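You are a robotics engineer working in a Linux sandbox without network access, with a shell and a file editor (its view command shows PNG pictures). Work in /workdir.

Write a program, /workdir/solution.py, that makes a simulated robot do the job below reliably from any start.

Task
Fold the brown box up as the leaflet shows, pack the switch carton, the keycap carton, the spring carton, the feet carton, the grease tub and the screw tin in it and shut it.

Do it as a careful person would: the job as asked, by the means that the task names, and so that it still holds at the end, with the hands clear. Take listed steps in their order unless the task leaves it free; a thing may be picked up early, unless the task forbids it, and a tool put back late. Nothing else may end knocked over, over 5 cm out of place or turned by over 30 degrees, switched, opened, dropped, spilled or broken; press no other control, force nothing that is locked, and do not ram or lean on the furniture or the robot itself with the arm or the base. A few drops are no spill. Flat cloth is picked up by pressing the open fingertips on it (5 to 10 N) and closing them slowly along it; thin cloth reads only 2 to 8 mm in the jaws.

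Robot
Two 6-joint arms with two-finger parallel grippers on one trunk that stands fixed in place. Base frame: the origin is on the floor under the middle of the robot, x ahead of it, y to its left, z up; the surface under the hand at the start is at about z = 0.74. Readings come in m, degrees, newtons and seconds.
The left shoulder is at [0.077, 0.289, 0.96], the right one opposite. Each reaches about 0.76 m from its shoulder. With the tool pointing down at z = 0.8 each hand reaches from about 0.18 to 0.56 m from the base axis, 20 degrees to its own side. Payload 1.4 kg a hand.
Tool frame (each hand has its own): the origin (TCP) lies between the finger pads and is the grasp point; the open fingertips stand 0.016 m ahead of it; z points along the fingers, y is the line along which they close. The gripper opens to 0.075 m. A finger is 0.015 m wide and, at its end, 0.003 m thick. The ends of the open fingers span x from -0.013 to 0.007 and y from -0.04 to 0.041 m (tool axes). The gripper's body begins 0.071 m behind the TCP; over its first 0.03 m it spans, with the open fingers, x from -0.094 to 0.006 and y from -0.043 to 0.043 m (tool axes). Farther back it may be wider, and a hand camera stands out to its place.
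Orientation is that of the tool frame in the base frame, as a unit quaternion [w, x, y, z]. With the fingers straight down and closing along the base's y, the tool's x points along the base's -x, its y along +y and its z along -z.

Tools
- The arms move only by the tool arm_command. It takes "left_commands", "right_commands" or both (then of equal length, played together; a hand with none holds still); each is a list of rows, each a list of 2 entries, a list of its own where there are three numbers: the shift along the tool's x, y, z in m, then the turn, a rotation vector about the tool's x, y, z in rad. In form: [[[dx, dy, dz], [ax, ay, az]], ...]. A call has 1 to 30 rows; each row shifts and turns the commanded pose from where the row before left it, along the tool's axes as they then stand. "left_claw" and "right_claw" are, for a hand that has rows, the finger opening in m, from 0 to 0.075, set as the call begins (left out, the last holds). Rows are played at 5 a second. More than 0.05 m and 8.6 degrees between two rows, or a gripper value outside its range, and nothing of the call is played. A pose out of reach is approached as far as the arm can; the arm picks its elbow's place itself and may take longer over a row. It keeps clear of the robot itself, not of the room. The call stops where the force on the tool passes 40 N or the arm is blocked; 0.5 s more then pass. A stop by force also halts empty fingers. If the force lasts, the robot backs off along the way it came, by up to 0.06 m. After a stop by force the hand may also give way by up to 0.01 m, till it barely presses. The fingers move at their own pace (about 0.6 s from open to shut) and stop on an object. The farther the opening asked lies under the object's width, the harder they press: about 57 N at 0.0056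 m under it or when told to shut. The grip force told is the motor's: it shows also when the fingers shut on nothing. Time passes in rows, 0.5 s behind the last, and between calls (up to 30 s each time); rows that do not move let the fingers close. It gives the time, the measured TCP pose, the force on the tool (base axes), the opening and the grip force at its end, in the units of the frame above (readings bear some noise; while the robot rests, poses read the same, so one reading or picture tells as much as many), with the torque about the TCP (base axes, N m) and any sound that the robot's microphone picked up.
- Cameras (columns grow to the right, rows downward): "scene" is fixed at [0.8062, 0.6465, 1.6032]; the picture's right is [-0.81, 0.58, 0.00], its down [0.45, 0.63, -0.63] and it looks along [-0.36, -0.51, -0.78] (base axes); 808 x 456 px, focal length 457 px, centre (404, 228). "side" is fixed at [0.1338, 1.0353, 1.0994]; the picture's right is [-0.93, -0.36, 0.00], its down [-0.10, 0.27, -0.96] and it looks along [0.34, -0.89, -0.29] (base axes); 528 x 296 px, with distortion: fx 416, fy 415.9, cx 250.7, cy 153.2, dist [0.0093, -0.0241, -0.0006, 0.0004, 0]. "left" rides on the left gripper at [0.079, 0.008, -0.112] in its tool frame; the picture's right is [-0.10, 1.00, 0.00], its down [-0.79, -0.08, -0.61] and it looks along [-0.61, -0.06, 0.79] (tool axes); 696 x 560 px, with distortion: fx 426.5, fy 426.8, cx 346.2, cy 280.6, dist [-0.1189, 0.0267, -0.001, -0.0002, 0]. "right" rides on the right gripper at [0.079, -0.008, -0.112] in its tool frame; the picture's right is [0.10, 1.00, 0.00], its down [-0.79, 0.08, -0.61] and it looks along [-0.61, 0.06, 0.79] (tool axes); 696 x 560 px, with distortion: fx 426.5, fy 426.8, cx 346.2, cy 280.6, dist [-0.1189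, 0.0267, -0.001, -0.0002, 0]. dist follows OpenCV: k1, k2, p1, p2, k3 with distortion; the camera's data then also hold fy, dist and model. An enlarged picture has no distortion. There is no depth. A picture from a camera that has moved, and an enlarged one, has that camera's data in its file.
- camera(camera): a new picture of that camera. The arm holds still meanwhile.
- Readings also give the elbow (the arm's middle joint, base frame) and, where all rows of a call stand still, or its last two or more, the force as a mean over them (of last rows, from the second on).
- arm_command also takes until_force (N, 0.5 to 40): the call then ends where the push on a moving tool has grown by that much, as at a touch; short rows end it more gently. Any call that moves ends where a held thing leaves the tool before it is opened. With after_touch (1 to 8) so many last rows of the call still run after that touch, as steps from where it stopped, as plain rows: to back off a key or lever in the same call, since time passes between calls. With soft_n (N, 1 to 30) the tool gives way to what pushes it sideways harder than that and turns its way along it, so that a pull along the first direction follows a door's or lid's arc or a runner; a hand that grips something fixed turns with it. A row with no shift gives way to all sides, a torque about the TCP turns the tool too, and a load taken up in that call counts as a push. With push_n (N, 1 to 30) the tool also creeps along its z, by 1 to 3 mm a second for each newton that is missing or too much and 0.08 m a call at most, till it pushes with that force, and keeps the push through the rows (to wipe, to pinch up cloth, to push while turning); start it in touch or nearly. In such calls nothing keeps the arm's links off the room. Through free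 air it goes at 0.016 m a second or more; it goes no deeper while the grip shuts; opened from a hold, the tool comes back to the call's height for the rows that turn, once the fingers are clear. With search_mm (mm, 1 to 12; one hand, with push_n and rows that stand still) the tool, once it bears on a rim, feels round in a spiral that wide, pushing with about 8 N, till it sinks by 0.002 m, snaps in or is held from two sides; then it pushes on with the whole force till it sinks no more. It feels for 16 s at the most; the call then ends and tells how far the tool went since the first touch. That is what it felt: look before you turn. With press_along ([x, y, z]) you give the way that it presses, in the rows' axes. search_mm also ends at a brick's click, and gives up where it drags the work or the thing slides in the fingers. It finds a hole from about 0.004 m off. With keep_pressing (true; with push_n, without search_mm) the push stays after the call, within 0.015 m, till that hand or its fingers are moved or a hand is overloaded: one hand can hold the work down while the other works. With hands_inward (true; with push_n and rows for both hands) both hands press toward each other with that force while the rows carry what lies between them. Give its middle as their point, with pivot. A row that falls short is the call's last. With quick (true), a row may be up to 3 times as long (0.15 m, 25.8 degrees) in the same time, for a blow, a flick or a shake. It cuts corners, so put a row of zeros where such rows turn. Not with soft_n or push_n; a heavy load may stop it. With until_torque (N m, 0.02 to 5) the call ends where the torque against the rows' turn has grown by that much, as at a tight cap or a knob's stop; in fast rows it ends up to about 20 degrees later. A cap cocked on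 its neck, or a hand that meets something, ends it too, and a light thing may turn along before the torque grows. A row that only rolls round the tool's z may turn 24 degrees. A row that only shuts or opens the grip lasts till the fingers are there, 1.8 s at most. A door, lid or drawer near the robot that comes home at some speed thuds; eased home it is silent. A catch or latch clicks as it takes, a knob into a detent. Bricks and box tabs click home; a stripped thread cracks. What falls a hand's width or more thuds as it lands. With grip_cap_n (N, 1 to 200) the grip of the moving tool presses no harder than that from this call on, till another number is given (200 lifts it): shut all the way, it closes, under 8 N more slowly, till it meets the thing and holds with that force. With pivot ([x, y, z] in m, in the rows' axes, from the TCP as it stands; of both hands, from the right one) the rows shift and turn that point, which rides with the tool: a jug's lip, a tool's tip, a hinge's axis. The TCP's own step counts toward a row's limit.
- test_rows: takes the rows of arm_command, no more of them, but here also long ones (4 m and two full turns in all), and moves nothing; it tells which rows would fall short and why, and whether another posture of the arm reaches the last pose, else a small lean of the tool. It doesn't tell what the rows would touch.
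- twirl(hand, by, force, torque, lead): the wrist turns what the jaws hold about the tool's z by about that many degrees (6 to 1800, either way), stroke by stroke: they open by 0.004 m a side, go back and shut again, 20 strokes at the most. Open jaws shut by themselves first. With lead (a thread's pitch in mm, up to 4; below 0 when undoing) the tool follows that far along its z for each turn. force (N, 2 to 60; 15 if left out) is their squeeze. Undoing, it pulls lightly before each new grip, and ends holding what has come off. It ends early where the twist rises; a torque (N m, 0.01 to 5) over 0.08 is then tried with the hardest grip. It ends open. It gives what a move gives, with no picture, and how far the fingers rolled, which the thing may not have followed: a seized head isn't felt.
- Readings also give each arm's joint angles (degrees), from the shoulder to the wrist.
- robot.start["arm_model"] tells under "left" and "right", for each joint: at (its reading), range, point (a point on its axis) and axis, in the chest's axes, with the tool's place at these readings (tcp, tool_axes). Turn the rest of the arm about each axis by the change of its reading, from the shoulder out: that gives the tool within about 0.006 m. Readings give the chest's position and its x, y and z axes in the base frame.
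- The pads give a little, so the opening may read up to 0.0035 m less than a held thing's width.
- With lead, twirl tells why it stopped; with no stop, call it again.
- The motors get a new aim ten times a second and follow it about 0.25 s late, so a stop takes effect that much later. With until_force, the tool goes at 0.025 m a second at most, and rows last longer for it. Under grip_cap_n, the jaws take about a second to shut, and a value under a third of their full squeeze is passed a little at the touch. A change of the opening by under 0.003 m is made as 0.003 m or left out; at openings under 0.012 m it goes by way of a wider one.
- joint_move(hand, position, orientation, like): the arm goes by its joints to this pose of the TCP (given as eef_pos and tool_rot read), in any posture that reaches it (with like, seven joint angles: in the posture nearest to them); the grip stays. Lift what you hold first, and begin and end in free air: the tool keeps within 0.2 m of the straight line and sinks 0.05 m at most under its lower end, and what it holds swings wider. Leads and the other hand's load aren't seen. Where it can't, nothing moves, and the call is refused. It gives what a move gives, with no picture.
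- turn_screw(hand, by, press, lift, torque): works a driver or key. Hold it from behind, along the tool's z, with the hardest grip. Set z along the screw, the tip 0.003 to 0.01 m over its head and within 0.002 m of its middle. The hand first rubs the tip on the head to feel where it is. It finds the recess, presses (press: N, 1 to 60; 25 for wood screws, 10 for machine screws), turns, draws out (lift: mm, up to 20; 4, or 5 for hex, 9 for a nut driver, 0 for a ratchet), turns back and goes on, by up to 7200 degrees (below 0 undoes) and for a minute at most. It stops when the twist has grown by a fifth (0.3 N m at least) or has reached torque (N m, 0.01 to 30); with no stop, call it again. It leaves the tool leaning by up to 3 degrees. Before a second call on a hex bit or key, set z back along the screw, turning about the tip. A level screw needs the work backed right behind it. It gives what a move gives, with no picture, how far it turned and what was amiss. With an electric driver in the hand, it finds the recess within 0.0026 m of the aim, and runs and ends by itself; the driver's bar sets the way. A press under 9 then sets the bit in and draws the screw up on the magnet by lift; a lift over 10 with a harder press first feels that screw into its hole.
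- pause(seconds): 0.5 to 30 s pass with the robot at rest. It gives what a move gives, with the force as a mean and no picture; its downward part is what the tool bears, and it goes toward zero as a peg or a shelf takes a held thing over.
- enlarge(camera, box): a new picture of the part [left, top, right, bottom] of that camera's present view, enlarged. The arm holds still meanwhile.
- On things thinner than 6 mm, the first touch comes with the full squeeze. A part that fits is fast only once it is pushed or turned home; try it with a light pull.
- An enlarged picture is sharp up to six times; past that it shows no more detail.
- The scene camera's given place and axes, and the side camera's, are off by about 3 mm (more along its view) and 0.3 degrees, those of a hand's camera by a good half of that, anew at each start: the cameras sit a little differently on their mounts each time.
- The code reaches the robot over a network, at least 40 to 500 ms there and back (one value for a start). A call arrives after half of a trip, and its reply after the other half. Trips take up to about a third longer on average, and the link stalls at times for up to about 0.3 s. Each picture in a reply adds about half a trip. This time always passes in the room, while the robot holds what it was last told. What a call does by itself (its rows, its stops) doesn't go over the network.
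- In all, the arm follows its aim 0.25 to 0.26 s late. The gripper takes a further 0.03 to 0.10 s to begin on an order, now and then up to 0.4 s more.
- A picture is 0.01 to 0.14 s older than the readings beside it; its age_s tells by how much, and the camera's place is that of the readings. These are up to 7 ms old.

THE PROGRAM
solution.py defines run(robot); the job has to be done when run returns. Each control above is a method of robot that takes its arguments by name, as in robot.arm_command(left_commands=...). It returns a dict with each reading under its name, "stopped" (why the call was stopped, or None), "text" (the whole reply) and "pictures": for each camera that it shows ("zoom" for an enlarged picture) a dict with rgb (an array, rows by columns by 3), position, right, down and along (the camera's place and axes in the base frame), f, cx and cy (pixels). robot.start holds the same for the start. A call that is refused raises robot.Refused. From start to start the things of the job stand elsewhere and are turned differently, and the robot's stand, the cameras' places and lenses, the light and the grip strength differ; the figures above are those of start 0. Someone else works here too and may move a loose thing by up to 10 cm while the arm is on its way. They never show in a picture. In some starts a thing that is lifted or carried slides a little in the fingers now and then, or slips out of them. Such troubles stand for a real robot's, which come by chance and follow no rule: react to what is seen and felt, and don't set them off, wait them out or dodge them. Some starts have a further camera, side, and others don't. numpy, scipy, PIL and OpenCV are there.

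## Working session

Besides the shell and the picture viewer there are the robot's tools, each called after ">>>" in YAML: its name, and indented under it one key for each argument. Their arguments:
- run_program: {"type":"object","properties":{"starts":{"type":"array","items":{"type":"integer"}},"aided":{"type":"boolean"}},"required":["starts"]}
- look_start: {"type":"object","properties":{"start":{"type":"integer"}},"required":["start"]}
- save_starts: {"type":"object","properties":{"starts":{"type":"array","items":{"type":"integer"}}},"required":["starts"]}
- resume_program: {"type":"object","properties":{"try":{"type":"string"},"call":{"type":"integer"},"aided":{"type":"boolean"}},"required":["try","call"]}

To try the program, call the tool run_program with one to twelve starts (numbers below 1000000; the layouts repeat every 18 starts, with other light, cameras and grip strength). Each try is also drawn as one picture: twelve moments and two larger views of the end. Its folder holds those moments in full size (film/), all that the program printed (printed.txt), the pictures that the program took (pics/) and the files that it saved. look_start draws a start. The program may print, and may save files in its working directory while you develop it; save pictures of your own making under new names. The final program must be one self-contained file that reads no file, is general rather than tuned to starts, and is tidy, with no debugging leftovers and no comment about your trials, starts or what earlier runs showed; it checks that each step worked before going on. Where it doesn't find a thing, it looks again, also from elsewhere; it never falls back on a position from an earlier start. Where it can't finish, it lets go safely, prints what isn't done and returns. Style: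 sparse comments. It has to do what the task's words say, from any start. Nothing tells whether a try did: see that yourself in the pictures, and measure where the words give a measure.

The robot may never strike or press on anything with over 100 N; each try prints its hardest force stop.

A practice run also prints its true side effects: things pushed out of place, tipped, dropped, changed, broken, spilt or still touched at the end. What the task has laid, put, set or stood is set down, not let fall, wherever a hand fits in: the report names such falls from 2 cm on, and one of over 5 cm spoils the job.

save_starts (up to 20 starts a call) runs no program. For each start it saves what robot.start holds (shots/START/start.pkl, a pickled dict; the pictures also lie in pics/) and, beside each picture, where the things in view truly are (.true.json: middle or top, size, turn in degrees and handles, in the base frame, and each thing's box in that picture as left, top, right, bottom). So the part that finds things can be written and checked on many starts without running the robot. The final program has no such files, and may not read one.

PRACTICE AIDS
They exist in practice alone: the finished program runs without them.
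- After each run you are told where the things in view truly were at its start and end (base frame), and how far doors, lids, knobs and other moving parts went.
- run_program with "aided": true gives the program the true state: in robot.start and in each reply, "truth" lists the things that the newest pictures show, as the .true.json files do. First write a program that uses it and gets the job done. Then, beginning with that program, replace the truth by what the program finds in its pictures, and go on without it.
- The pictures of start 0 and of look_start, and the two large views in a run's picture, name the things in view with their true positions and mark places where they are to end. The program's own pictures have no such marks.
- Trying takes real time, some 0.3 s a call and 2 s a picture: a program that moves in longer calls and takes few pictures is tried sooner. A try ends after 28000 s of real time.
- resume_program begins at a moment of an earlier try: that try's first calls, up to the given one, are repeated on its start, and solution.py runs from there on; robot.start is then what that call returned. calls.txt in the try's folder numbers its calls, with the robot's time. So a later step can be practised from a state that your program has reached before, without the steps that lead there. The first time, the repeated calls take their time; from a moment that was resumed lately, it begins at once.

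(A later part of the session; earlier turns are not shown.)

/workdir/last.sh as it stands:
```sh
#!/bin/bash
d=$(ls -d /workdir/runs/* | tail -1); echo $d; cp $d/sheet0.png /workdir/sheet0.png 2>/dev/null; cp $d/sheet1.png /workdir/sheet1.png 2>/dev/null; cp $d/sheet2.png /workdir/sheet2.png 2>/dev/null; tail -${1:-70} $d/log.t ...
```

```bash
cd /workdir && ./last.sh 110 190
```

```text
/workdir/runs/034_start4
choose the near panel left ((31, 0, 0, 1), 0, [{'x': np.float64(0.3 -2.5 of 83
look 417 0.73/225 0.80/81 [ 0.5 -0.1  2.1] err 5.1 -9.2 -0.9 near=81/79
     left tip [-107.6   -5.2   26.1] lag [-1.  -5.2 -4.5] push [0. 0. 0.] F [0.2 0.3 1.1] open 2.0 grip 60.0
     left tip [-73.9  -3.1  10.8] lag [-1.4 -3.1 -5. ] push [ 0.  0. -2.] F [-0.9  0.4  0. ] open 28.5 grip 0.1
[0] crimp | x 0.4260 y 0.2218 yaw -5.7 z 0.741 tilt 0 near=80 nfe=-1 nbe=-1 far=86
look 456 0.68/229 0.54/79 [ 1.1 -0.8  1.8] err 5.1 -9.8 -1.1 near=90/70
choose the far panel left ((31, 0, 0, -1), 0, [{'x': np.float64(0. -6.1 of 96
look 459 0.63/263 0.69/43 [-0.3  0.2  0.3] err 5.2 -9.9 -1.1 near=90/70 far=86/86
     left tip [102.5  -5.2  23.7] lag [-1.1 -5.2 -7.2] push [0. 0. 0.] F [-0.9  0.6  2.3] open 2.0 grip 60.0
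     left tip [69.2 -2.7  6.9] lag [-3.3 -2.7 -8.9] push [ 0.  0. -2.] F [-1.3  0.5  0.4] open 28.1 grip 0.0
[1] crimp | x 0.3781 y 0.2271 yaw -7.7 z 0.741 tilt 0 far=89 ffe=-10 fbe=-11 near=70
look 498 0.62/270 0.66/41 [-1.9  0.3  0. ] err 5.4 -9.9 -1.1 far=78/79
choose the far panel left ((31, -40, -20, -1), 0, [{'x': np.float6 9.7 of 6
look 501 0.62/204 0.50/64 [-0.7  0.  -0.4] err 5.7 -9.9 -1.0 near=90/70 far=79/79
     left tip [107.4 -44.   27.2] lag [ 0.  -4.  -3.2] push [0. 0. 0.] F [1.9 0.5 0.5] open 2.0 grip 59.8
     left tip [ 69.8 -40.1   5.1] lag [ -2.7  -0.1 -10.7] push [ 0.  0. -2.] F [-0.8  0.6  0.5] open 28.3 grip 0.4
[2] crimp | x 0.3576 y 0.2300 yaw -8.0 z 0.741 tilt 0 far=91 ffe=-10 fbe=-11 near=70
look 540 0.62/249 0.72/58 [-0.9  1.2 -0.1] err 5.3 -9.3 -1.1 near=90/70 far=79/79
choose the far panel left ((31, 0, 0, -1), 0, [{'x': np.float64(0. -3.5 of 78
look 544 0.66/243 0.36/57 [ 0.1 -0.  -0.3] err 5.4 -9.2 -1.1 far=79/79
     left tip [106.2  -2.2  25.6] lag [-1.3 -2.2 -4.8] push [0. 0. 0.] F [1.4 0.6 1.1] open 2.0 grip 60.5
     left tip [69.7 -1.8  7.8] lag [-2.8 -1.8 -8. ] push [ 0.  0. -2.] F [-1.1 -0.7  0.5] open 28.1 grip 0.1
[3] crimp | x 0.3308 y 0.2332 yaw -7.6 z 0.741 tilt 0 far=88 ffe=-11 fbe=-11 near=70
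look 583 0.62/267 0.63/42 [-0.9  0.5  0.3] err 5.3 -8.8 -1.0 far=76/76
choose the far panel left ((31, 0, 0, -1), 0, [{'x': np.float64(0. -3.9 of 87
look 586 0.63/240 0.60/51 [-0.9  0.4  0.3] err 5.2 -8.8 -1.0 far=76/76
     left tip [107.2  -2.4  25. ] lag [-1.8 -2.4 -5.1] push [0. 0. 0.] F [-0.8  0.7  1.9] open 2.0 grip 60.1
     left tip [69.8 -1.1  7.9] lag [-2.7 -1.1 -7.9] push [ 0.  0. -2.] F [-0.4  0.   0.5] open 28.1 grip 0.1
[4] crimp | x 0.3069 y 0.2383 yaw -8.1 z 0.741 tilt 0 far=89 ffe=-10 fbe=-11 near=70
look 625 0.63/266 0.67/42 [-0.4  0.8  0.6] err 5.8 -8.5 -1.2 far=77/77
choose the far panel left ((31, 0, 0, -1), 0, [{'x': np.float64(0. -7.5 of 120
look 628 0.63/238 0.63/50 [-0.3  0.3 -0.6] err 5.6 -8.5 -1.2 far=77/77
     left tip [107.7  -2.2  25.8] lag [-0.8 -2.2 -4.4] push [0. 0. 0.] F [ 0.7 -1.5  3.2] open 2.0 grip 60.0
     left tip [70.4 -1.7  9. ] lag [-2.1 -1.7 -6.8] push [ 0.  0. -2.] F [-0.5 -0.9  0.3] open 28.1 grip 0.1
[5] crimp | x 0.2862 y 0.2430 yaw -8.6 z 0.741 tilt 0 far=90 ffe=-11 fbe=-11 near=70
look 667 0.58/253 0.74/45 [-0.1  0.8  0.6] err 5.7 -8.4 -1.1 far=77/77
choose the far panel left ((31, 0, 0, 1), 0, [{'x': np.float64(0.3 -7.5 of 120
look 671 0.58/244 0.54/90 [ 0.4 -0.8 -0.6] err 5.5 -8.1 -1.1 far=77/77
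     left tip [107.9  -4.2  24.9] lag [-0.7 -4.2 -5.3] push [0. 0. 0.] F [ 0.  -0.1  3.7] open 2.0 grip 60.3
     left tip [70.9 -3.6  8.8] lag [-1.6 -3.6 -7. ] push [ 0.  0. -2.] F [-0.5 -0.5  0.1] open 28.1 grip 0.1
[6] crimp | x 0.2629 y 0.2480 yaw -10.9 z 0.74 tilt 6 far=87 ffe=-11 fbe=-11 near=70
look 710 0.64/239 0.62/82 [-0.6 -1.8  0.5] err 5.7 -7.9 -1.2 near=90/70 far=80/80
choose the far panel left ((31, 0, 0, 1), 0, [{'x': np.float64(0.2 -5.0 of 126
look 713 0.63/241 0.57/84 [ 0.4 -1.7 -0.4] err 5.6 -7.9 -1.2 far=80/80
     left tip [105.5  -3.3  25. ] lag [-1.4 -3.3 -5.5] push [0. 0. 0.] F [-0.2  0.1  3.5] open 2.0 grip 60.3
     left tip [70.6 -4.1  9.5] lag [-1.9 -4.1 -6.3] push [ 0.  0. -2.] F [-1.4  0.7  0.3] open 28.6 grip 0.0
[7] crimp | x 0.2482 y 0.2491 yaw -11.4 z 0.737 tilt 10 far=87 ffe=-10 fbe=-11 near=70
look 752 0.28/224 0.10/52 [ 0.1 -0.1  0.2] err 16.4 -21.2 -4.7 far=90/71
CHECKPOINT sides call 752
look 753 0.26/197  err 11.0 -21.4 -4.0 nfe=4/? nbe=-8/? far=90/71 ffe=-22/-10 fbe=-6/-11
[8] sides | x 0.2699 y 0.2346 yaw -0.8 z 0.74 tilt 23 far=71 ffe=-10 fbe=-11
```

```bash
cd /workdir && wc -l *.py && cat kin.py && cat act.py
```

```text
   277 act.py
    91 dev.py
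    40 devbase.py
    36 devvis.py
    25 dry.py
    22 e1.py
    22 e10.py
     3 e11.py
    53 e12.py
     4 e13.py
    22 e2.py
    18 e3.py
    26 e4.py
    25 e5.py
    28 e6.py
    20 e7.py
    25 e8.py
     7 e9.py
    47 exp1.py
    42 exp2.py
   310 fold.py
   293 job.py
   128 kin.py
     3 lib.py
   424 see.py
  1564 solution.py
    20 t1.py
    10 t10.py
    14 t11.py
    25 t12.py
    11 t13.py
     8 t14.py
     6 t15.py
    13 t16.py
    33 t2.py
    25 t3.py
    17 t4.py
    48 t5.py
    13 t6.py
    31 t7.py
    14 t8.py
    13 t9.py
    28 vis.py
  3884 total
import itertools
import math

import cv2
import numpy as np
from scipy.optimize import least_squares
from scipy.spatial import ConvexHull, cKDTree
from scipy.spatial.transform import Rotation as Rot

np.set_printoptions(precision=4, suppress=True, linewidth=160)
EX, EY, EZ = np.eye(3)
OTHER = {"left": "right", "right": "left"}


def unit(v):
    v = np.asarray(v, float)
    return v / np.linalg.norm(v)


def rot(axis, degrees):
    return Rot.from_rotvec(unit(axis) * math.radians(degrees)).as_matrix()


def rotvec(R):
    return Rot.from_matrix(R).as_rotvec()


def from_quat(q):
    return Rot.from_quat([q[1], q[2], q[3], q[0]]).as_matrix()


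def to_quat(R):
    x, y, z, w = Rot.from_matrix(R).as_quat()
    return [float(w), float(x), float(y), float(z)]


def pose(p, R=None):
    T = np.eye(4)
    T[:3, 3] = p
    if R is not None:
        T[:3, :3] = R
    return T


def inv(T):
    return pose(-T[:3, :3].T @ T[:3, 3], T[:3, :3].T)


def apply(T, p):
    return np.asarray(p, float) @ T[:3, :3].T + T[:3, 3]


def frame(z, y):
    z = unit(z)
    y = unit(np.asarray(y, float) - np.dot(y, z) * z)
    return np.column_stack([np.cross(y, z), y, z])


def turn_about(point, axis, angle):
    k = np.array([[0, -axis[2], axis[1]], [axis[2], 0, -axis[0]], [-axis[1], axis[0], 0]])
    R = np.eye(3) + math.sin(angle) * k + (1 - math.cos(angle)) * k @ k
    return pose(point - R @ point, R)


class Chain:
    """One arm's kinematics, in the base frame."""

    def __init__(self, model, chest):
        use = [0, 1, 3, 4, 5, 6]
        self.at = np.radians(model["at"])[use]
        self.limits = np.radians(model["range"])[use]
        self.points = apply(chest, np.array(model["point"])[use])
        self.axes = np.array([unit(chest[:3, :3] @ model["axis"][j]) for j in use])
        self.tool = chest @ pose(model["tcp"], Rot.from_matrix(np.array(model["tool_axes"]).T).as_matrix())
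        square = np.radians([0, 0, 90, 0, 90, 0])
        links = self.links(square)
        p = [apply(T, point) for T, point in zip(links, self.points)]
        self.signs = np.sign([links[j][:3, :3] @ self.axes[j] @ e for j, e in ((0, EZ), (4, EZ), (5, EX))])
        self.square = self.forward(square)
        self.wrist = apply(inv(self.square), [p[4][0], p[5][1], p[5][2]])
        self.bones = [complex(*d[[2, 0]]) for d in (p[1] - p[0], p[2] - p[1], p[3] - p[2], (p[4] - p[3]) * EX)]

    def links(self, q):
        T, out = np.eye(4), []
        for point, axis, angle in zip(self.points, self.axes, q - self.at):
            T = T @ turn_about(point, axis, angle)
            out.append(T)
        return out

    def forward(self, q):
        return self.links(q)[-1] @ self.tool

    def jacobian(self, q):
        links = self.links(q)
        T = links[-1] @ self.tool
        J = np.zeros((6, 6))
        for j, L in enumerate(links):
            axis = L[:3, :3] @ self.axes[j]
            J[:3, j] = np.cross(axis, T[:3, 3] - apply(L, self.points[j]))
            J[3:, j] = axis
        return T, J

    def guess(self, goal):
        """The joints for a tool pose, their ranges aside; out of reach, the elbow comes out straight."""
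        d = apply(goal, self.wrist) - self.points[0]
        heading = math.atan2(d[1], d[0])
        R = turn_about(0 * EZ, EZ, -heading)[:3, :3] @ goal[:3, :3]
        aside, pitch = math.asin(np.clip(R[1, 2], -1, 1)), math.atan2(-R[2, 2], R[0, 2])
        pitch += 2 * math.pi * (pitch < -math.pi / 2)
        roll = (turn_about(0 * EZ, EY, pitch) @ turn_about(0 * EZ, EZ, aside))[:3, :3].T @ R @ self.square[:3, :3].T
        neck, upper, fore, hand = self.bones
        span = complex(d[2], math.hypot(d[0], d[1])) - neck - hand * np.exp(1j * pitch)
        cosine = (abs(span) ** 2 - abs(upper) ** 2 - abs(fore) ** 2) / (2 * abs(upper * fore))
        elbow = math.acos(np.clip(cosine, -1, 1)) - np.angle(fore / upper)
        shoulder = np.angle(span / (upper + fore * np.exp(1j * elbow)))
        first, fifth, sixth = self.signs * [heading, aside, math.atan2(roll[2, 1], roll[1, 1])]
        return np.array([first, shoulder, elbow + math.pi / 2, pitch - shoulder - elbow, fifth + math.pi / 2, sixth])

    def solve(self, goal, q):
        w = np.array([1, 1, 1, 0.2, 0.2, 0.2])
        for _ in range(8):
            T, J = self.jacobian(q)
            e = w * np.r_[goal[:3, 3] - T[:3, 3], rotvec(goal[:3, :3] @ T[:3, :3].T)]
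            if np.linalg.norm(e) < 2e-5:
                break
            J = w[:, None] * J
            q = q + np.clip(np.linalg.solve(J.T @ J + 1e-5 * np.eye(6), J.T @ e), -0.1, 0.1)
        return q


# ---------------------------------------------------------------- the arms

STIFFNESS = np.array([80.0, 80, 80, 10, 10, 10])
OPEN = 0.075
TIP = np.array([0.0, 0.0, 0.0155])


def surface(solids, step=0.009):
    points = []
    for corners in solids:
        for a, b, c in corners[ConvexHull(corners).simplices]:
            n = math.ceil(max(map(np.linalg.norm, (a - b, b - c, c - a))) / step)
            points += [a + (i * (b - a) + j * (c - a)) / n for i in range(n + 1) for j in range(n + 1 - i)]
    points = np.array(points)
    return points[np.unique(np.round(points / step), axis=0, return_index=True)[1]]


CAMERA = block((-0.02, 0.105), (-0.025, 0.025), (-0.145, -0.1))
BODY = surface(hand_solids(0)[:2] + [CAMERA], 0.012)
FINGER = surface(hand_solids(0)[5:], 0.006)
BONE = 0.038


class Trouble(Exception):
    """A step did not work."""


def between(A, B, u):
    turn = Rot.from_rotvec(u * rotvec(A[:3, :3].T @ B[:3, :3])).as_matrix()
    return pose(A[:3, 3] + u * (B[:3, 3] - A[:3, 3]), A[:3, :3] @ turn)


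def line(A, B, step=0.03, degrees=7.0):
    """Poses from A (left out) to B, one a row."""
    angle = math.degrees(np.linalg.norm(rotvec(A[:3, :3].T @ B[:3, :3])))
    n = max(1, math.ceil(np.linalg.norm(B[:3, 3] - A[:3, 3]) / step), math.ceil(angle / degrees))
    return [between(A, B, (i + 1) / n) for i in range(n)]


def shifted(T, by):
    return pose(T[:3, 3] + by, T[:3, :3])


class Arm:
    """One arm: what it reads, what it was told, and how its true pose differs from both."""

    def __init__(self, name, start):
        self.name = name
        self.chain = Chain(start["arm_model"][name], pose(start["chest position"], np.array(start["chest axes"]).T))
        self.zero = np.zeros(6)
        self.fix = np.eye(4)
        self.claw = OPEN
        self.adrift = False
        self.update(start)
        self.mount = inv(self.chain.forward(self.q)) @ View(start["pictures"][name]).told
        self.restart()

    def update(self, reply):
        told = pose(reply[self.name + "_eef_pos"], from_quat(reply[self.name + "_tool_rot"]))
        self.q = self.chain.solve(told, np.radians(reply[self.name + "_joint angles"])[[0, 1, 3, 4, 5, 6]])
        self.opening = reply[self.name + "_opening"]
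        self.force = np.array(reply[self.name + "_contact_force"])

    def restart(self, q=None):
        self.want = (self.q if q is None else q).copy()
        self.lead = np.zeros(6)
        self.push, self.contact = np.zeros(3), TIP
        self.told = self.chain.forward(self.want)

    def true(self, q):
        return self.fix @ self.chain.forward(q + self.zero)

    @property
    def now(self):
        return self.true(self.q)

    @property
    def goal(self):
        return self.true(self.want)

    def joints(self, T):
        return self.chain.guess(inv(self.fix) @ T) - self.zero

    def room(self, q):
        """Degrees left to the nearest joint limit."""
        low, high = self.chain.limits.T
        return math.degrees(min((q - low).min(), (high - q).min(), (q[2] + self.zero[2] - 0.5) / 2))

    def plan(self, path):
        out = []
        for T in path:
            q = self.joints(T)
            if self.room(q) < 0.5:
                raise Trouble(f"the {self.name} hand can't reach {np.round(T[:3, 3], 3)}")
            out.append(self.chain.solve(inv(self.fix) @ T, q + self.zero) - self.zero)
        return out

    def lag(self):
        """How far each joint trails its aim; the shoulder's friction grows with the reach."""
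        wrist = apply(self.chain.links(self.want)[3], self.chain.points[3])
        reach = np.linalg.norm((wrist - self.chain.points[0])[:2])
        return np.radians([0.22, np.interp(reach, [0.22, 0.48], [0.35, 1.05]), 0.5, 0.4, 0.38, 0.42])

    def aim(self):
        """The pose to command: the wanted joints, led by their lag and bent by the wanted push."""
        T, J = self.chain.jacobian(self.want + self.zero)
        torque = J.T @ np.r_[self.push, np.cross(T[:3, :3] @ self.contact, self.push)]
        return self.chain.forward(np.clip(self.want + self.lead + torque / STIFFNESS, *(self.chain.limits + [0.01, -0.01]).T))

    def missing(self, way):
        """The push along a way that would make up for how far the touching point trails its goal."""
        T, J = self.chain.jacobian(self.want + self.zero)
        J = way @ (J[:3] + np.cross(J[3:].T, T[:3, :3] @ self.contact).T)
        return way @ (apply(self.goal, self.contact) - apply(self.now, self.contact)) / (J / STIFFNESS @ J)

    def bow(self):
        """How far the aim lies from the wanted pose."""
        return np.linalg.norm(self.aim()[:3, 3] - self.chain.forward(self.want)[:3, 3])

    def advance(self, q, push):
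        lag = self.lag()
        self.lead = np.clip(self.lead + 2 * (q - self.want), -lag, lag)
        self.want, self.push = q, np.array(push, float)
        return self.aim()

    def bones(self, q):
        """The joints from the shoulder to the wrist."""
        links = self.chain.links(q + self.zero)
        joints = [apply(links[j], self.chain.points[j]) for j in range(1, 4)]
        return apply(self.fix, joints + [apply(links[5] @ self.chain.tool, self.chain.wrist)])

    def solids(self, grow=0.006):
        ball, joints = block(*[(-0.04, 0.04)] * 3), self.bones(self.q)
        return [apply(self.now, part) for part in hand_solids(self.opening, grow) + [CAMERA]] + [
            np.r_[a + ball, b + ball] for a, b in zip(joints[:-1], joints[1:])]

    def cloud(self, q, opening):
        """Points on the fingers, points on the rest of the hand, and points along the arm's bones."""
        T, joints = self.true(q), self.bones(q)
        fingers = np.r_[FINGER + EY * opening / 2, (FINGER + EY * opening / 2) * [1, -1, 1]]
        return apply(T, fingers), apply(T, BODY), np.linspace(joints[:-1], joints[1:], 10).reshape(-1, 3)

    def hull(self, poses=None):
        """What the arm takes up now, or at all these poses."""
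        postures = [self.q] if poses is None else map(self.joints, poses)
        fingers, body, bones = map(np.concatenate, zip(*[self.cloud(q, self.claw) for q in postures]))
        return [(cKDTree(np.r_[fingers[::4], body]), 0.0), (cKDTree(bones), BONE)]


class Rig:
    """Moves both arms by true poses and takes pictures."""

    def __init__(self, robot):
        self.robot = robot
        self.arms = {name: Arm(name, robot.start) for name in OTHER}
        self.left, self.right = self.arms["left"], self.arms["right"]
        self.fixed = {name: View(picture) for name, picture in robot.start["pictures"].items() if name not in OTHER}
        self.reply = None

    def call(self, control, **arguments):
        reply = getattr(self.robot, control)(**arguments)
        if "left_eef_pos" in reply:
            self.reply = reply
            for arm in self.arms.values():
                arm.update(reply)
        return reply

    def send(self, aims, claws, **options):
        """Plays commanded poses, a list for each moving arm."""
        rows = {arm: [] for arm in aims}
        for poses in zip(*aims.values()):
            n = max(len(line(arm.told, T, 0.048, 8.3)) for arm, T in zip(aims, poses))
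            for arm, T in zip(aims, poses):
                for step in [between(arm.told, T, (i + 1) / n) for i in range(n)]:
                    d = inv(arm.told) @ step
                    rows[arm].append([d[:3, 3].tolist(), rotvec(d[:3, :3]).tolist()])
                    arm.told = step
        for arm, claw in claws.items():
            arm.claw = claw
        for i in range(0, len(next(iter(rows.values()))), 30):
            arguments = {arm.name + "_commands": rows[arm][i:i + 30] for arm in rows}
            if i == 0:
                arguments.update({arm.name + "_claw": float(claw) for arm, claw in claws.items()})
            reply = self.call("arm_command", **arguments, **options)
            if reply["stopped"] or "out of reach" in reply["text"]:
                for arm in rows:
                    arm.restart()
                    arm.adrift = True
                raise Trouble(f"a move was stopped: {reply['stopped'] or 'out of reach'}")

    def play(self, paths, claws=None, pushes=None, **options):
        """Follows a list of true poses with each arm in paths, a pose a row.

        pushes gives an arm's force on the work: one to ramp to, or one for each row."""
        claws, pushes = claws or {}, pushes or {}
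        plans = {arm: arm.plan(path) for arm, path in paths.items()}
        plans.update({arm: [arm.want] for arm in list(claws) + list(pushes) if arm not in plans})
        n = max(map(len, plans.values()))
        for arm, plan in plans.items():
            push = np.array(pushes.get(arm, arm.push), float)
            push = list(np.linspace(arm.push, push, len(plan) + 1)[1:] if push.ndim == 1 else push)
            plans[arm] = list(zip(plan + plan[-1:] * (n - len(plan)), push + push[-1:] * (n - len(push))))
        aims = {arm: [] for arm in plans}
        for i in range(n):
            for arm, plan in plans.items():
                aims[arm].append(arm.advance(*plan[i]))
            # A long call whose aim lies far beyond the touch would count as a blocked arm.
            if i == n - 1 or any(len(aims[arm]) > 1 and arm.bow() > 0.048 for arm in plans):
                self.send(aims, claws, **options)
                aims, claws = {arm: [] for arm in plans}, {}

    def move(self, arm, *goals, step=0.03, degrees=7.0, claw=None, push=None, **options):
        path = [arm.goal]
        for T in goals:
            path += line(path[-1], T, step, degrees)
        self.play({arm: path[1:]}, {} if claw is None else {arm: claw}, {} if push is None else {arm: push}, **options)

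    def press(self, arm, push, rows=2):
        self.play({arm: [arm.goal] * rows}, pushes={arm: push})

    def track(self, arm, T, ways, claw=None):
        """One step against the card's spring; along each of ways (direction, least, most) the push grows by what was missing.

        If the other hand bears down on the work, it pushes back."""
        push = sum(way * np.clip(way @ arm.push + 0.6 * arm.missing(way), least, most) for way, least, most in ways)
        other, pushes = self.arms[OTHER[arm.name]], {arm: push}
        if other.push[2] < -5:
            pushes[other] = np.r_[-0.4 * push[:2], other.push[2]]
        self.play({arm: [T]}, {} if claw is None else {arm: claw}, pushes)

    def grip(self, arm, claw, rows=3, **options):
        self.send({arm: [arm.told] * rows}, {arm: claw}, **options)

    def settle(self, arm, within=0.0008, tries=4):
        """In free air: works off what the joints' friction has left."""
        for _ in range(tries):
            if np.linalg.norm(apply(arm.now, arm.contact) - apply(arm.goal, arm.contact)) < within:
                break
            miss = arm.want - arm.q
            way = np.sign(miss) * (np.abs(miss) > 0.001)
            held = (arm.lead + miss) * way
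            arm.lead = np.where(way == 0, arm.lead, way * np.maximum(held, 0.6 * arm.lag()))
            self.send({arm: [arm.aim()] * 2}, {})

    def swing(self, arm, T):
        """By the joints, through free air; also tells the arm its aim afresh."""
        q = arm.plan([T])[0]
        aim = arm.chain.forward(q)
        self.call("joint_move", hand=arm.name, position=aim[:3, 3].tolist(), orientation=to_quat(aim[:3, :3]),
                  like=np.degrees(np.insert(q, 2, 0)).tolist())
        arm.restart(q)
        arm.adrift = False

    def picture(self, name, around=None, size=None):
        """A new view; of a fixed camera enlarged to size (m) round a point, if given."""
        if name in self.arms:
            arm = self.arms[name]
            view = View(self.call("camera", camera=name)["pictures"][name], arm.now @ arm.mount)
            view.q = arm.q
            view.hide([apply(arm.now, part) for part in hand_solids(arm.opening, 0.002)])
            view.hide(self.arms[OTHER[name]].solids())
            return view
        whole = self.fixed[name]
        if around is None:
            view = View(self.call("camera", camera=name)["pictures"][name], whole.T)
        else:
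            half = 0.5 * size * whole.f[0] / np.linalg.norm(around - whole.T[:3, 3]) * whole.size / whole.size[1]
            half = np.minimum(half, whole.size / 2 - 1)
            middle = np.clip(whole.pixels(around), half, whole.size - half)
            reply = self.call("enlarge", camera=name, box=[int(v) for v in np.r_[middle - half, middle + half]])
            view = View(reply["pictures"]["zoom"])
            view.T = whole.T @ inv(whole.told) @ view.told
        for arm in self.arms.values():
            view.hide(arm.solids())
        return view
```

```bash
cd /workdir && cat see.py
```

```text
# ---------------------------------------------------------------- the box

TABLE = 0.74
CARD = 0.003


def _blank():
    """Panels as name: (parent, hinge point, hinge axis, outline); flat, in mm.

    x runs from the near side to the far side, y from the front wall to the lid."""
    def mirrored(half):
        return half + [(-x, y) for x, y in reversed(half)]

    panels = {
        "base": (None, (0, 0), (1, 0), mirrored([(101.5, -81.5), (101.5, 81.5)])),
        "front": ("base", (0, -81.5), (-1, 0), mirrored([(102.5, -134.5), (102.5, -81.5)])),
        "rim": ("front", (0, -134.5), (-1, 0), mirrored([(98.7, -141.5), (98.7, -134.5)])),
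        "inner": ("rim", (0, -141.5), (-1, 0), mirrored([(96, -192.7), (98.7, -141.5)])),
        "back": ("base", (0, 81.5), (1, 0), mirrored([(101.5, 81.5), (101.5, 134.5)])),
        "lid": ("back", (0, 134.5), (1, 0), mirrored([(97, 134.5), (97, 285)])),
        "tuck": ("lid", (0, 285), (1, 0), mirrored([(92, 285), (81, 331)])),
    }
    for name, s in (("near", -1), ("far", 1)):
        def side(points):
            return [(s * x, y) for x, y in points][::s]

        ear = [(104.5, 78), (153, 78), (153, 119), (143, 138), (104.5, 138)]
        panels[name] = ("base", (s * 101.5, 0), (0, -s), side([(101.5, -78), (154.5, -78), (154.5, 78), (101.5, 78)]))
        panels[name + " front ear"] = (name, (0, -78), (-1, 0), side([(x, -y) for x, y in reversed(ear)]))
        panels[name + " back ear"] = (name, (0, 78), (1, 0), side(ear))
        panels[name + " wing"] = ("lid", (s * 97, 0), (0, -s), side(
            [(97, 141), (107, 143), (115, 149), (129, 167), (142.3, 191.5), (142.3, 263), (97, 281)]))
    return {name: (parent, np.r_[point, 0] / 1000, np.r_[axis, 0.0], np.c_[outline, np.zeros(len(outline))] / 1000)
            for name, (parent, point, axis, outline) in panels.items()}


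PANELS = _blank()
NAMES = list(PANELS)
SLOTS = [np.array([(s * 0.0375, -0.0736, 0), (s * 0.074, -0.0736, 0), (s * 0.074, -0.078, 0), (s * 0.0375, -0.078, 0)])[::s]
         for s in (1, -1)]
PLACE = ("x", "y", "yaw", "z", "roll", "pitch")


class Box(dict):
    """Where the base lies (m, degrees) and how far each crease is folded (degrees)."""

    def __init__(self, *args, **values):
        super().__init__({key: 0.0 for key in PLACE + tuple(NAMES[1:])})
        self.update(*args, **values)

    def but(self, *args, **values):
        other = Box(self)
        other.update(*args, **values)
        return other

    @property
    def frame(self):
        R = Rot.from_euler("ZYX", [self["yaw"], self["pitch"], self["roll"]], degrees=True).as_matrix()
        return pose([self["x"], self["y"], TABLE + CARD / 2 + self["z"]], R)

    def panels(self):
        out = {"base": self.frame}
        for name in NAMES[1:]:
            parent, point, axis, _ = PANELS[name]
            out[name] = out[parent] @ turn_about(point, axis, math.radians(self[name]))
        return out


def _free_edges(step=0.006):
    """Samples of the cut edges: panel index, point, direction (the card lies to its left)."""
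    index, points, directions = [], [], []
    loops = [(i, PANELS[name][3]) for i, name in enumerate(NAMES)] + [(0, slot) for slot in SLOTS]
    for k, (i, loop) in enumerate(loops):
        for a, b in zip(loop, np.roll(loop, -1, 0)):
            length = np.linalg.norm(b - a)
            d = (b - a) / length
            n = int(length / step)
            for p in a + np.outer((np.arange(n) + 0.5) / max(n, 1), b - a):
                beyond = p + 0.0005 * np.cross(d, EZ)
                if k < len(NAMES) and any(_within(PANELS[m][3], beyond[None])[0] for m in NAMES):
                    continue
                index.append(i), points.append(p), directions.append(d)
    return np.array(index), np.array(points), np.array(directions)


def _within(outline, points, margin=0.0):
    edge = np.roll(outline, -1, 0) - outline
    normal = np.c_[-edge[:, 1], edge[:, 0]] / np.linalg.norm(edge, axis=1)[:, None]
    return (points[:, :2] @ normal.T - (outline[:, :2] * normal).sum(1) > margin).all(1)


EDGE_PANEL, EDGE_POINT, EDGE_ALONG = _free_edges()


# ---------------------------------------------------------------- pictures

class View:
    """A picture with its camera; T is the camera's frame (right, down, along)."""

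    def __init__(self, picture, T=None):
        self.rgb = picture["rgb"]
        axes = np.column_stack([picture[k] for k in ("right", "down", "along")])
        self.told = pose(picture["position"], Rot.from_matrix(axes).as_matrix())
        self.T = self.told if T is None else T
        self.f = np.array([picture["f"], picture.get("fy", picture["f"])])
        self.centre = np.array([picture["cx"], picture["cy"]]) - 0.5
        self.dist = picture.get("dist")
        self.size = np.array(self.rgb.shape[1::-1])
        self.light = cv2.GaussianBlur(np.log(self.rgb.astype(np.float32) + 12), (0, 0), 0.7)
        self.hidden = np.zeros(self.rgb.shape[:2], np.uint8)

    def pixels(self, points, T=None):
        T = self.T if T is None else T
        d = (np.asarray(points, float) - T[:3, 3]) @ T[:3, :3]
        z = np.maximum(d[..., 2], 1e-3)
        x, y = d[..., 0] / z, d[..., 1] / z
        if self.dist is not None:
            k1, k2, p1, p2, k3 = self.dist
            r2 = np.minimum(x * x + y * y, 2.0)
            s = 1 + r2 * (k1 + r2 * (k2 + r2 * k3))
            x, y = x * s + 2 * p1 * x * y + p2 * (r2 + 2 * x * x), y * s + p1 * (r2 + 2 * y * y) + 2 * p2 * x * y
        return np.stack([x, y], -1) * self.f + self.centre

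    def sample(self, image, uv):
        uv = np.asarray(uv, np.float32)
        grid = uv.reshape(len(uv), -1, 2)
        out = cv2.remap(image, grid, None, cv2.INTER_LINEAR, borderMode=cv2.BORDER_REPLICATE)
        return out.reshape(uv.shape[:-1] + image.shape[2:])

    def shows(self, uv, margin=3):
        inside = ((uv > margin) & (uv < self.size - 1 - margin)).all(-1)
        ij = np.clip(np.nan_to_num(uv), 0, self.size - 1).astype(int)
        return inside & (self.hidden[ij[..., 1], ij[..., 0]] == 0)

    def hide(self, solids):
        for corners in solids:
            depth = (corners - self.T[:3, 3]) @ self.T[:3, 2]
            if depth.min() > 0.015:
                uv = np.clip(self.pixels(corners), -3000, 3000).astype(np.int32)
                cv2.fillConvexPoly(self.hidden, cv2.convexHull(uv), 1)


def block(x, y, z):
    return np.array([(a, b, c) for a in x for b in y for c in z], float)


def hand_solids(opening, grow=0.0):
    """Convex parts of a hand, in its tool frame."""
    g, half = grow, opening / 2
    parts = [block((-0.094 - g, 0.008 + g), (-0.048 - g, 0.048 + g), (-0.1, -0.064 + g)),
             block((-0.076 - g, -0.012 + g), (-0.032 - g, 0.032 + g), (-0.21, -0.1))]
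    for s in (-1, 1):
        tip, waist, root = (block((x - g, 0.007 + g), (s * (half - g), s * (half + thick + g)), (z,)) for x, thick, z in (
            (-0.009, 0.003, 0.016 + g), (-0.032, 0.008, -0.012), (-0.072, 0.026, -0.052)))
        heel = block((-0.094 - g, 0.007 + g), (s * (half - g), s * (half + 0.03 + g)), (-0.05, -0.075))
        parts += [np.r_[tip, waist], np.r_[waist, root], heel]
    return parts


# ---------------------------------------------------------------- fitting the box to pictures

def edge_points(box):
    """The cut edges' middle line, direction and face normal in the room."""
    frames = np.array([T for T in map(box.panels().get, NAMES)])[EDGE_PANEL]
    R = frames[:, :3, :3]
    return (np.einsum("nij,nj->ni", R, EDGE_POINT) + frames[:, :3, 3],
            np.einsum("nij,nj->ni", R, EDGE_ALONG), R[:, :, 2])


def unblocked(box, eye, points, own):
    """Whether no other panel stands between the eye and each point."""
    clear = np.ones(len(points), bool)
    frames = box.panels()
    for i, name in enumerate(NAMES):
        T = inv(frames[name])
        e, p = apply(T, eye), apply(T, points)
        with np.errstate(divide="ignore", invalid="ignore"):
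            t = (e[2] - np.sign(e[2]) * CARD / 2) / (e[2] - p[:, 2])
        behind = (t > 0) & (t < 1) & (np.abs(p[:, 2] - np.sign(e[2]) * CARD / 2) > 0.0008) & (own != i)
        clear &= ~(behind & _within(PANELS[name][3], e + np.nan_to_num(t)[:, None] * (p - e), -0.0015))
    return clear


def seen_edges(view, box, T, panels=None):
    """The edges of the faces turned to the camera: index, side of the card, pixel, normal out of the face."""
    points, along, normal = edge_points(box)
    ray = T[:3, 3] - points
    facing = (ray * normal).sum(1) / np.linalg.norm(ray, axis=1)
    side = np.sign(facing)
    points = points + normal * side[:, None] * CARD / 2
    uv = view.pixels(points, T)
    tangent = view.pixels(points + 0.001 * along, T) - uv
    length = np.linalg.norm(tangent, axis=1)
    out = np.c_[-tangent[:, 1], tangent[:, 0]] * (side / np.maximum(length, 1e-6))[:, None]
    depth = -ray @ T[:3, 2]
    ok = (np.abs(facing) > 0.12) & (depth > 0.03) & (length * depth > 0.00025 * view.f[0]) & view.shows(uv)
    if panels is not None:
        ok &= np.isin(EDGE_PANEL, [NAMES.index(name) for name in panels])
    ok[ok] = unblocked(box, T[:3, 3], points[ok], EDGE_PANEL[ok])
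    return np.flatnonzero(ok), side[ok], uv[ok], out[ok]


def profiles(view, uv, out, reach):
    """Step in log brightness across each edge, at offsets -reach..reach pixels along its normal."""
    steps = np.arange(-reach - 1, reach + 1.01, 0.5)
    tangent = np.c_[-out[:, 1], out[:, 0]]
    grid = uv[:, None, None] + steps[None, :, None, None] * out[:, None, None] \
        + np.array([-2.0, 0, 2.0])[None, None, :, None] * tangent[:, None, None]
    light = view.sample(view.light, grid).mean(2)
    return steps[2:-2], light[:, :-4] - light[:, 4:]


def nudge(T, d, about):
    """T moved by d[:3] and turned by the rotation vector d[3:] round a point."""
    R = Rot.from_rotvec(d[3:]).as_matrix()
    return pose(about + d[:3] - R @ about, R) @ T


def adjust(views, model, count, reaches, panels=None):
    """Fits count unknowns of spread 1 so that the box's edges meet those in the pictures.

    model(x) gives the box and each view's camera frame. Returns x and, per view and
    panel, how many edge samples were found and how many were in sight."""
    x = np.zeros(count)
    for reach in reaches:
        box, cameras = model(x)
        matches = []
        for view, T in zip(views, cameras):
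            index, side, uv, out = seen_edges(view, box, T, panels)
            shift, weight = find_steps(view, uv, out, reach, lambda step: np.maximum(step, -0.6 * step))
            matches.append((index, side, uv + shift[:, None] * out, out, weight))

        def misses(x):
            box, cameras = model(x)
            points, _, normal = edge_points(box)
            return np.concatenate([
                ((view.pixels(points[index] + normal[index] * side[:, None] * CARD / 2, T) - uv) * out).sum(1)
                for view, T, (index, side, uv, out, _) in zip(views, cameras, matches)])

        x = robust_step(misses, x, np.concatenate([m[4] for m in matches]), reach)
    miss = np.split(np.abs(misses(x)), np.cumsum([len(m[0]) for m in matches])[:-1])
    report = np.array([[np.bincount(EDGE_PANEL[m[0]], w, len(NAMES)) for w in ((d < 1.3) * m[4], None)]
                       for m, d in zip(matches, miss)])
    for view, T in zip(views, model(x)[1]):
        view.T = T
    return x, report


def find_steps(view, uv, out, reach, strength_of):
    """How far along out the best brightness step lies from each pixel, and how clear it is."""
    if len(uv) == 0:
        return np.zeros(0), np.zeros(0)
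    offsets, step = profiles(view, uv, out, reach)
    strength = strength_of(step.mean(2))
    best = (np.minimum(strength, 0.25 + 0.2 * strength) * np.exp(-0.5 * (offsets / reach) ** 2)).argmax(1)
    best = np.clip(best, 1, len(offsets) - 2)
    a, b, c = (strength[np.arange(len(best)), best + k] for k in (-1, 0, 1))
    shift = offsets[best] + 0.5 * np.clip((a - c) / np.minimum(2 * (a - 2 * b + c), -1e-6), -1, 1)
    return shift, np.clip((b - 0.02) / 0.08, 0, 1) * (b >= 0.97 * np.maximum(a, c))


def robust_step(misses, x, weights, reach):
    miss = misses(x)
    J = np.column_stack([(misses(x + 1e-3 * e) - miss) / 1e-3 for e in np.eye(len(x))])
    dx = np.zeros(len(x))
    for width in np.geomspace(reach, max(0.25 * reach, 0.6), 6):
        w = weights / (1 + ((miss + J @ dx) / width) ** 2) ** 2 / (1 + width) ** 2
        dx = -np.linalg.solve(J.T @ (w[:, None] * J) + np.eye(len(x)), J.T @ (w * miss) + x)
    return x + dx


def fit(views, box, free, loose, reaches=(8, 5, 3, 2, 2), panels=None):
    """Fits the box's values named in free (name: spread) and the cameras.

    loose gives for each view None or (spread in m, spread in degrees, the point it turns about)."""
    keys = list(free)
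    movers = [i for i, spread in enumerate(loose) if spread is not None]
    scale = np.r_[[free[k] for k in keys],
                  [v for i in movers for v in [loose[i][0]] * 3 + [math.radians(loose[i][1])] * 3]]
    starts = [view.T for view in views]

    def model(x):
        v = x * scale
        cameras = list(starts)
        for n, i in enumerate(movers):
            cameras[i] = nudge(starts[i], v[len(keys) + 6 * n:][:6], loose[i][2])
        return box.but({k: box[k] + d for k, d in zip(keys, v)}), cameras

    x, report = adjust(views, model, len(scale), reaches, panels)
    return model(x)[0], report


def share(report, names=NAMES):
    """The share of these panels' edges in sight that were found."""
    found, sought = report.reshape(-1, 2, len(NAMES))[:, :, [NAMES.index(n) for n in names]].sum((0, 2))
    return found / max(sought, 1)


def seek_fold(views, box, names, span):
    """The box with these creases turned, by span degrees at most, to where its edges show best."""
    moved = [name for name in NAMES if set(names) & set(lineage(name))]

    def score(by):
        turned, total = box.but({name: box[name] + by for name in names}), -2 * (by / span) ** 2
        for view in views:
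            _, _, uv, out = seen_edges(view, turned, view.T, moved)
            total += (find_steps(view, uv, out, 2, lambda step: np.maximum(step, -0.6 * step))[1] - 0.5).sum()
        return total

    by = max(np.arange(-span, span + 0.1, 1.5 / len(names)), key=score)
    return box.but({name: box[name] + by for name in names})


def lineage(name):
    return [name] + lineage(PANELS[name][0]) if name else []


def edge_maps(view, blur):
    """For 12 directions, how sharply the picture darkens that way."""
    grey = view.light.mean(2)
    gx, gy = (cv2.Sobel(grey, cv2.CV_32F, *d) / 4 for d in ((1, 0), (0, 1)))
    size = np.hypot(gx, gy) + 1e-6
    strong = np.clip((size - 0.03) / 0.12, 0, 1) * (view.hidden == 0)
    maps = []
    for a in np.radians(np.arange(0, 360, 30)):
        m = strong * np.clip(-(gx * math.cos(a) + gy * math.sin(a)) / size, 0, 1) ** 6
        k = 2 * int(blur) + 1
        maps.append(cv2.GaussianBlur(cv2.dilate(m.astype(np.float32), np.ones((k, k))), (0, 0), 0.5 + blur / 2))
    return np.array(maps)


def map_score(view, maps, uv, out):
    """Sum of the edge maps at pixels uv (..., n, 2) whose outward normals are out."""
    way = np.round(np.arctan2(out[..., 1], out[..., 0]) / math.radians(30)).astype(int) % 12
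    ij = np.round(uv).astype(int)
    inside = ((ij >= 0) & (ij < view.size)).all(-1)
    ij = np.clip(ij, 0, view.size - 1)
    return (maps[way, ij[..., 1], ij[..., 0]] * inside).sum(-1)


def seek_camera(view, box, pixels=60, degrees=6):
    """Turns the camera to where the box's edges best meet the picture's."""
    index, side, uv, out = seen_edges(view, box, view.T)
    if len(index) < 10:
        return
    points = edge_points(box)[0][index]
    maps = edge_maps(view, 3)
    step = 4 / view.f[0]
    pans = np.arange(-(pixels // 4), pixels // 4 + 1) * step
    best = (-1, None)
    for roll in np.radians(np.arange(-degrees, degrees + 0.1, 1.5)):
        def turned(a, b):
            return view.T @ pose([0, 0, 0], Rot.from_rotvec([a, b, roll]).as_matrix())
        base = view.pixels(points, turned(0, 0))
        da, db = ((view.pixels(points, turned(*d)) - base) / 0.02 for d in ((0.02, 0), (0, 0.02)))
        score = map_score(view, maps, base + pans[:, None, None, None] * da + pans[None, :, None, None] * db, out)
        i, j = np.unravel_index(score.argmax(), score.shape)
        if score[i, j] > best[0]:
            best = (score[i, j], turned(pans[i], pans[j]))
    view.T = best[1]


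def seek_box(view, box, span=0.16, degrees=45):
    """The place near the given one at which the box's edges best meet the picture's."""
    for step, turn, blur in ((0.007, 2.0, 2), (0.002, 0.6, 0)):
        maps = edge_maps(view, blur)
        shifts = np.arange(-span, span + 1e-6, step)
        shifts = np.array([(a, b, 0) for a in shifts for b in shifts])
        best = (-1, None)
        for yaw in box["yaw"] + np.arange(-degrees, degrees + 0.01, turn):
            turned = box.but(yaw=yaw)
            points, along, normal = edge_points(turned)
            side = np.sign(((view.T[:3, 3] - points) * normal).sum(1))
            points = points + normal * side[:, None] * CARD / 2
            keep = np.flatnonzero(unblocked(turned, view.T[:3, 3], points, EDGE_PANEL))[::2]
            points, along, side = points[keep], along[keep], side[keep]
            tangent = view.pixels(points + 0.001 * along) - view.pixels(points)
            out = np.c_[-tangent[:, 1], tangent[:, 0]] * side[:, None]
            score = map_score(view, maps, view.pixels(points + shifts[:, None]), out)
            if score.max() > best[0]:
                dx, dy, _ = shifts[score.argmax()]
                best = (score.max(), turned.but(x=box["x"] + dx, y=box["y"] + dy))
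        box, span, degrees = best[1], 1.5 * step, 1.5 * turn
    return box


def finger_outline(opening):
    """Samples of the fingers' outline as a hand camera sees it: point, direction, outward side."""
    points, along, sides = [], [], []
    outer = [(-50, 23), (-42, 19.8), (-32, 15.5), (-22, 11.4), (-14, 7.8), (-8, 6.4), (0, 5), (8, 3.6), (14, 2.5)]
    inner = [(14, -5.1), (8, -10.4), (0, -17.5), (-8, -23), (-16, -28.7), (-24, -33.5), (-32, -38.6)]
    half = opening * 500
    for s in (-1, 1):
        for line in ([(6.5, s * (half + t), z) for z, t in outer], [(x, s * half, z) for z, x in inner],
                     [(4, s * half, 14.3), (-4.1, s * half, 14.3)], [(6.5, s * (half + 2.2), 14.3), (6.5, s * (half + 0.8), 14.3)]):
            line = np.array(line) / 1000
            for a, b in zip(line[:-1], line[1:]):
                for u in (0.25, 0.75):
                    points.append(a + u * (b - a)), along.append(unit(b - a)), sides.append(s)
    return np.array(points), np.array(along), np.array(sides)


def fit_mount(views, mount, opening):
    """The hand camera's true frame in the tool's, from where its pictures show the open fingers."""
    points, along, sides = finger_outline(opening)

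    def camera(x):
        return nudge(mount, np.r_[x[:3] * 0.0018, x[3:] * 0.002], mount[:3, 3])

    x = np.zeros(6)
    for reach in (14, 10, 6, 4, 2, 2):
        uv = views[0].pixels(points, camera(x))
        tangent = views[0].pixels(points + 0.001 * along, camera(x)) - uv
        out = np.c_[-tangent[:, 1], tangent[:, 0]] * (sides / np.linalg.norm(tangent, axis=1))[:, None]
        found = [find_steps(view, uv, out, reach, lambda step: -step - 0.06) for view in views]

        def misses(x):
            moved = ((views[0].pixels(points, camera(x)) - uv) * out).sum(1)
            return np.concatenate([moved - shift for shift, _ in found])

        x = robust_step(misses, x, 4 * np.concatenate([weight for _, weight in found]) / len(views), 2 * reach)
    return camera(x)
```

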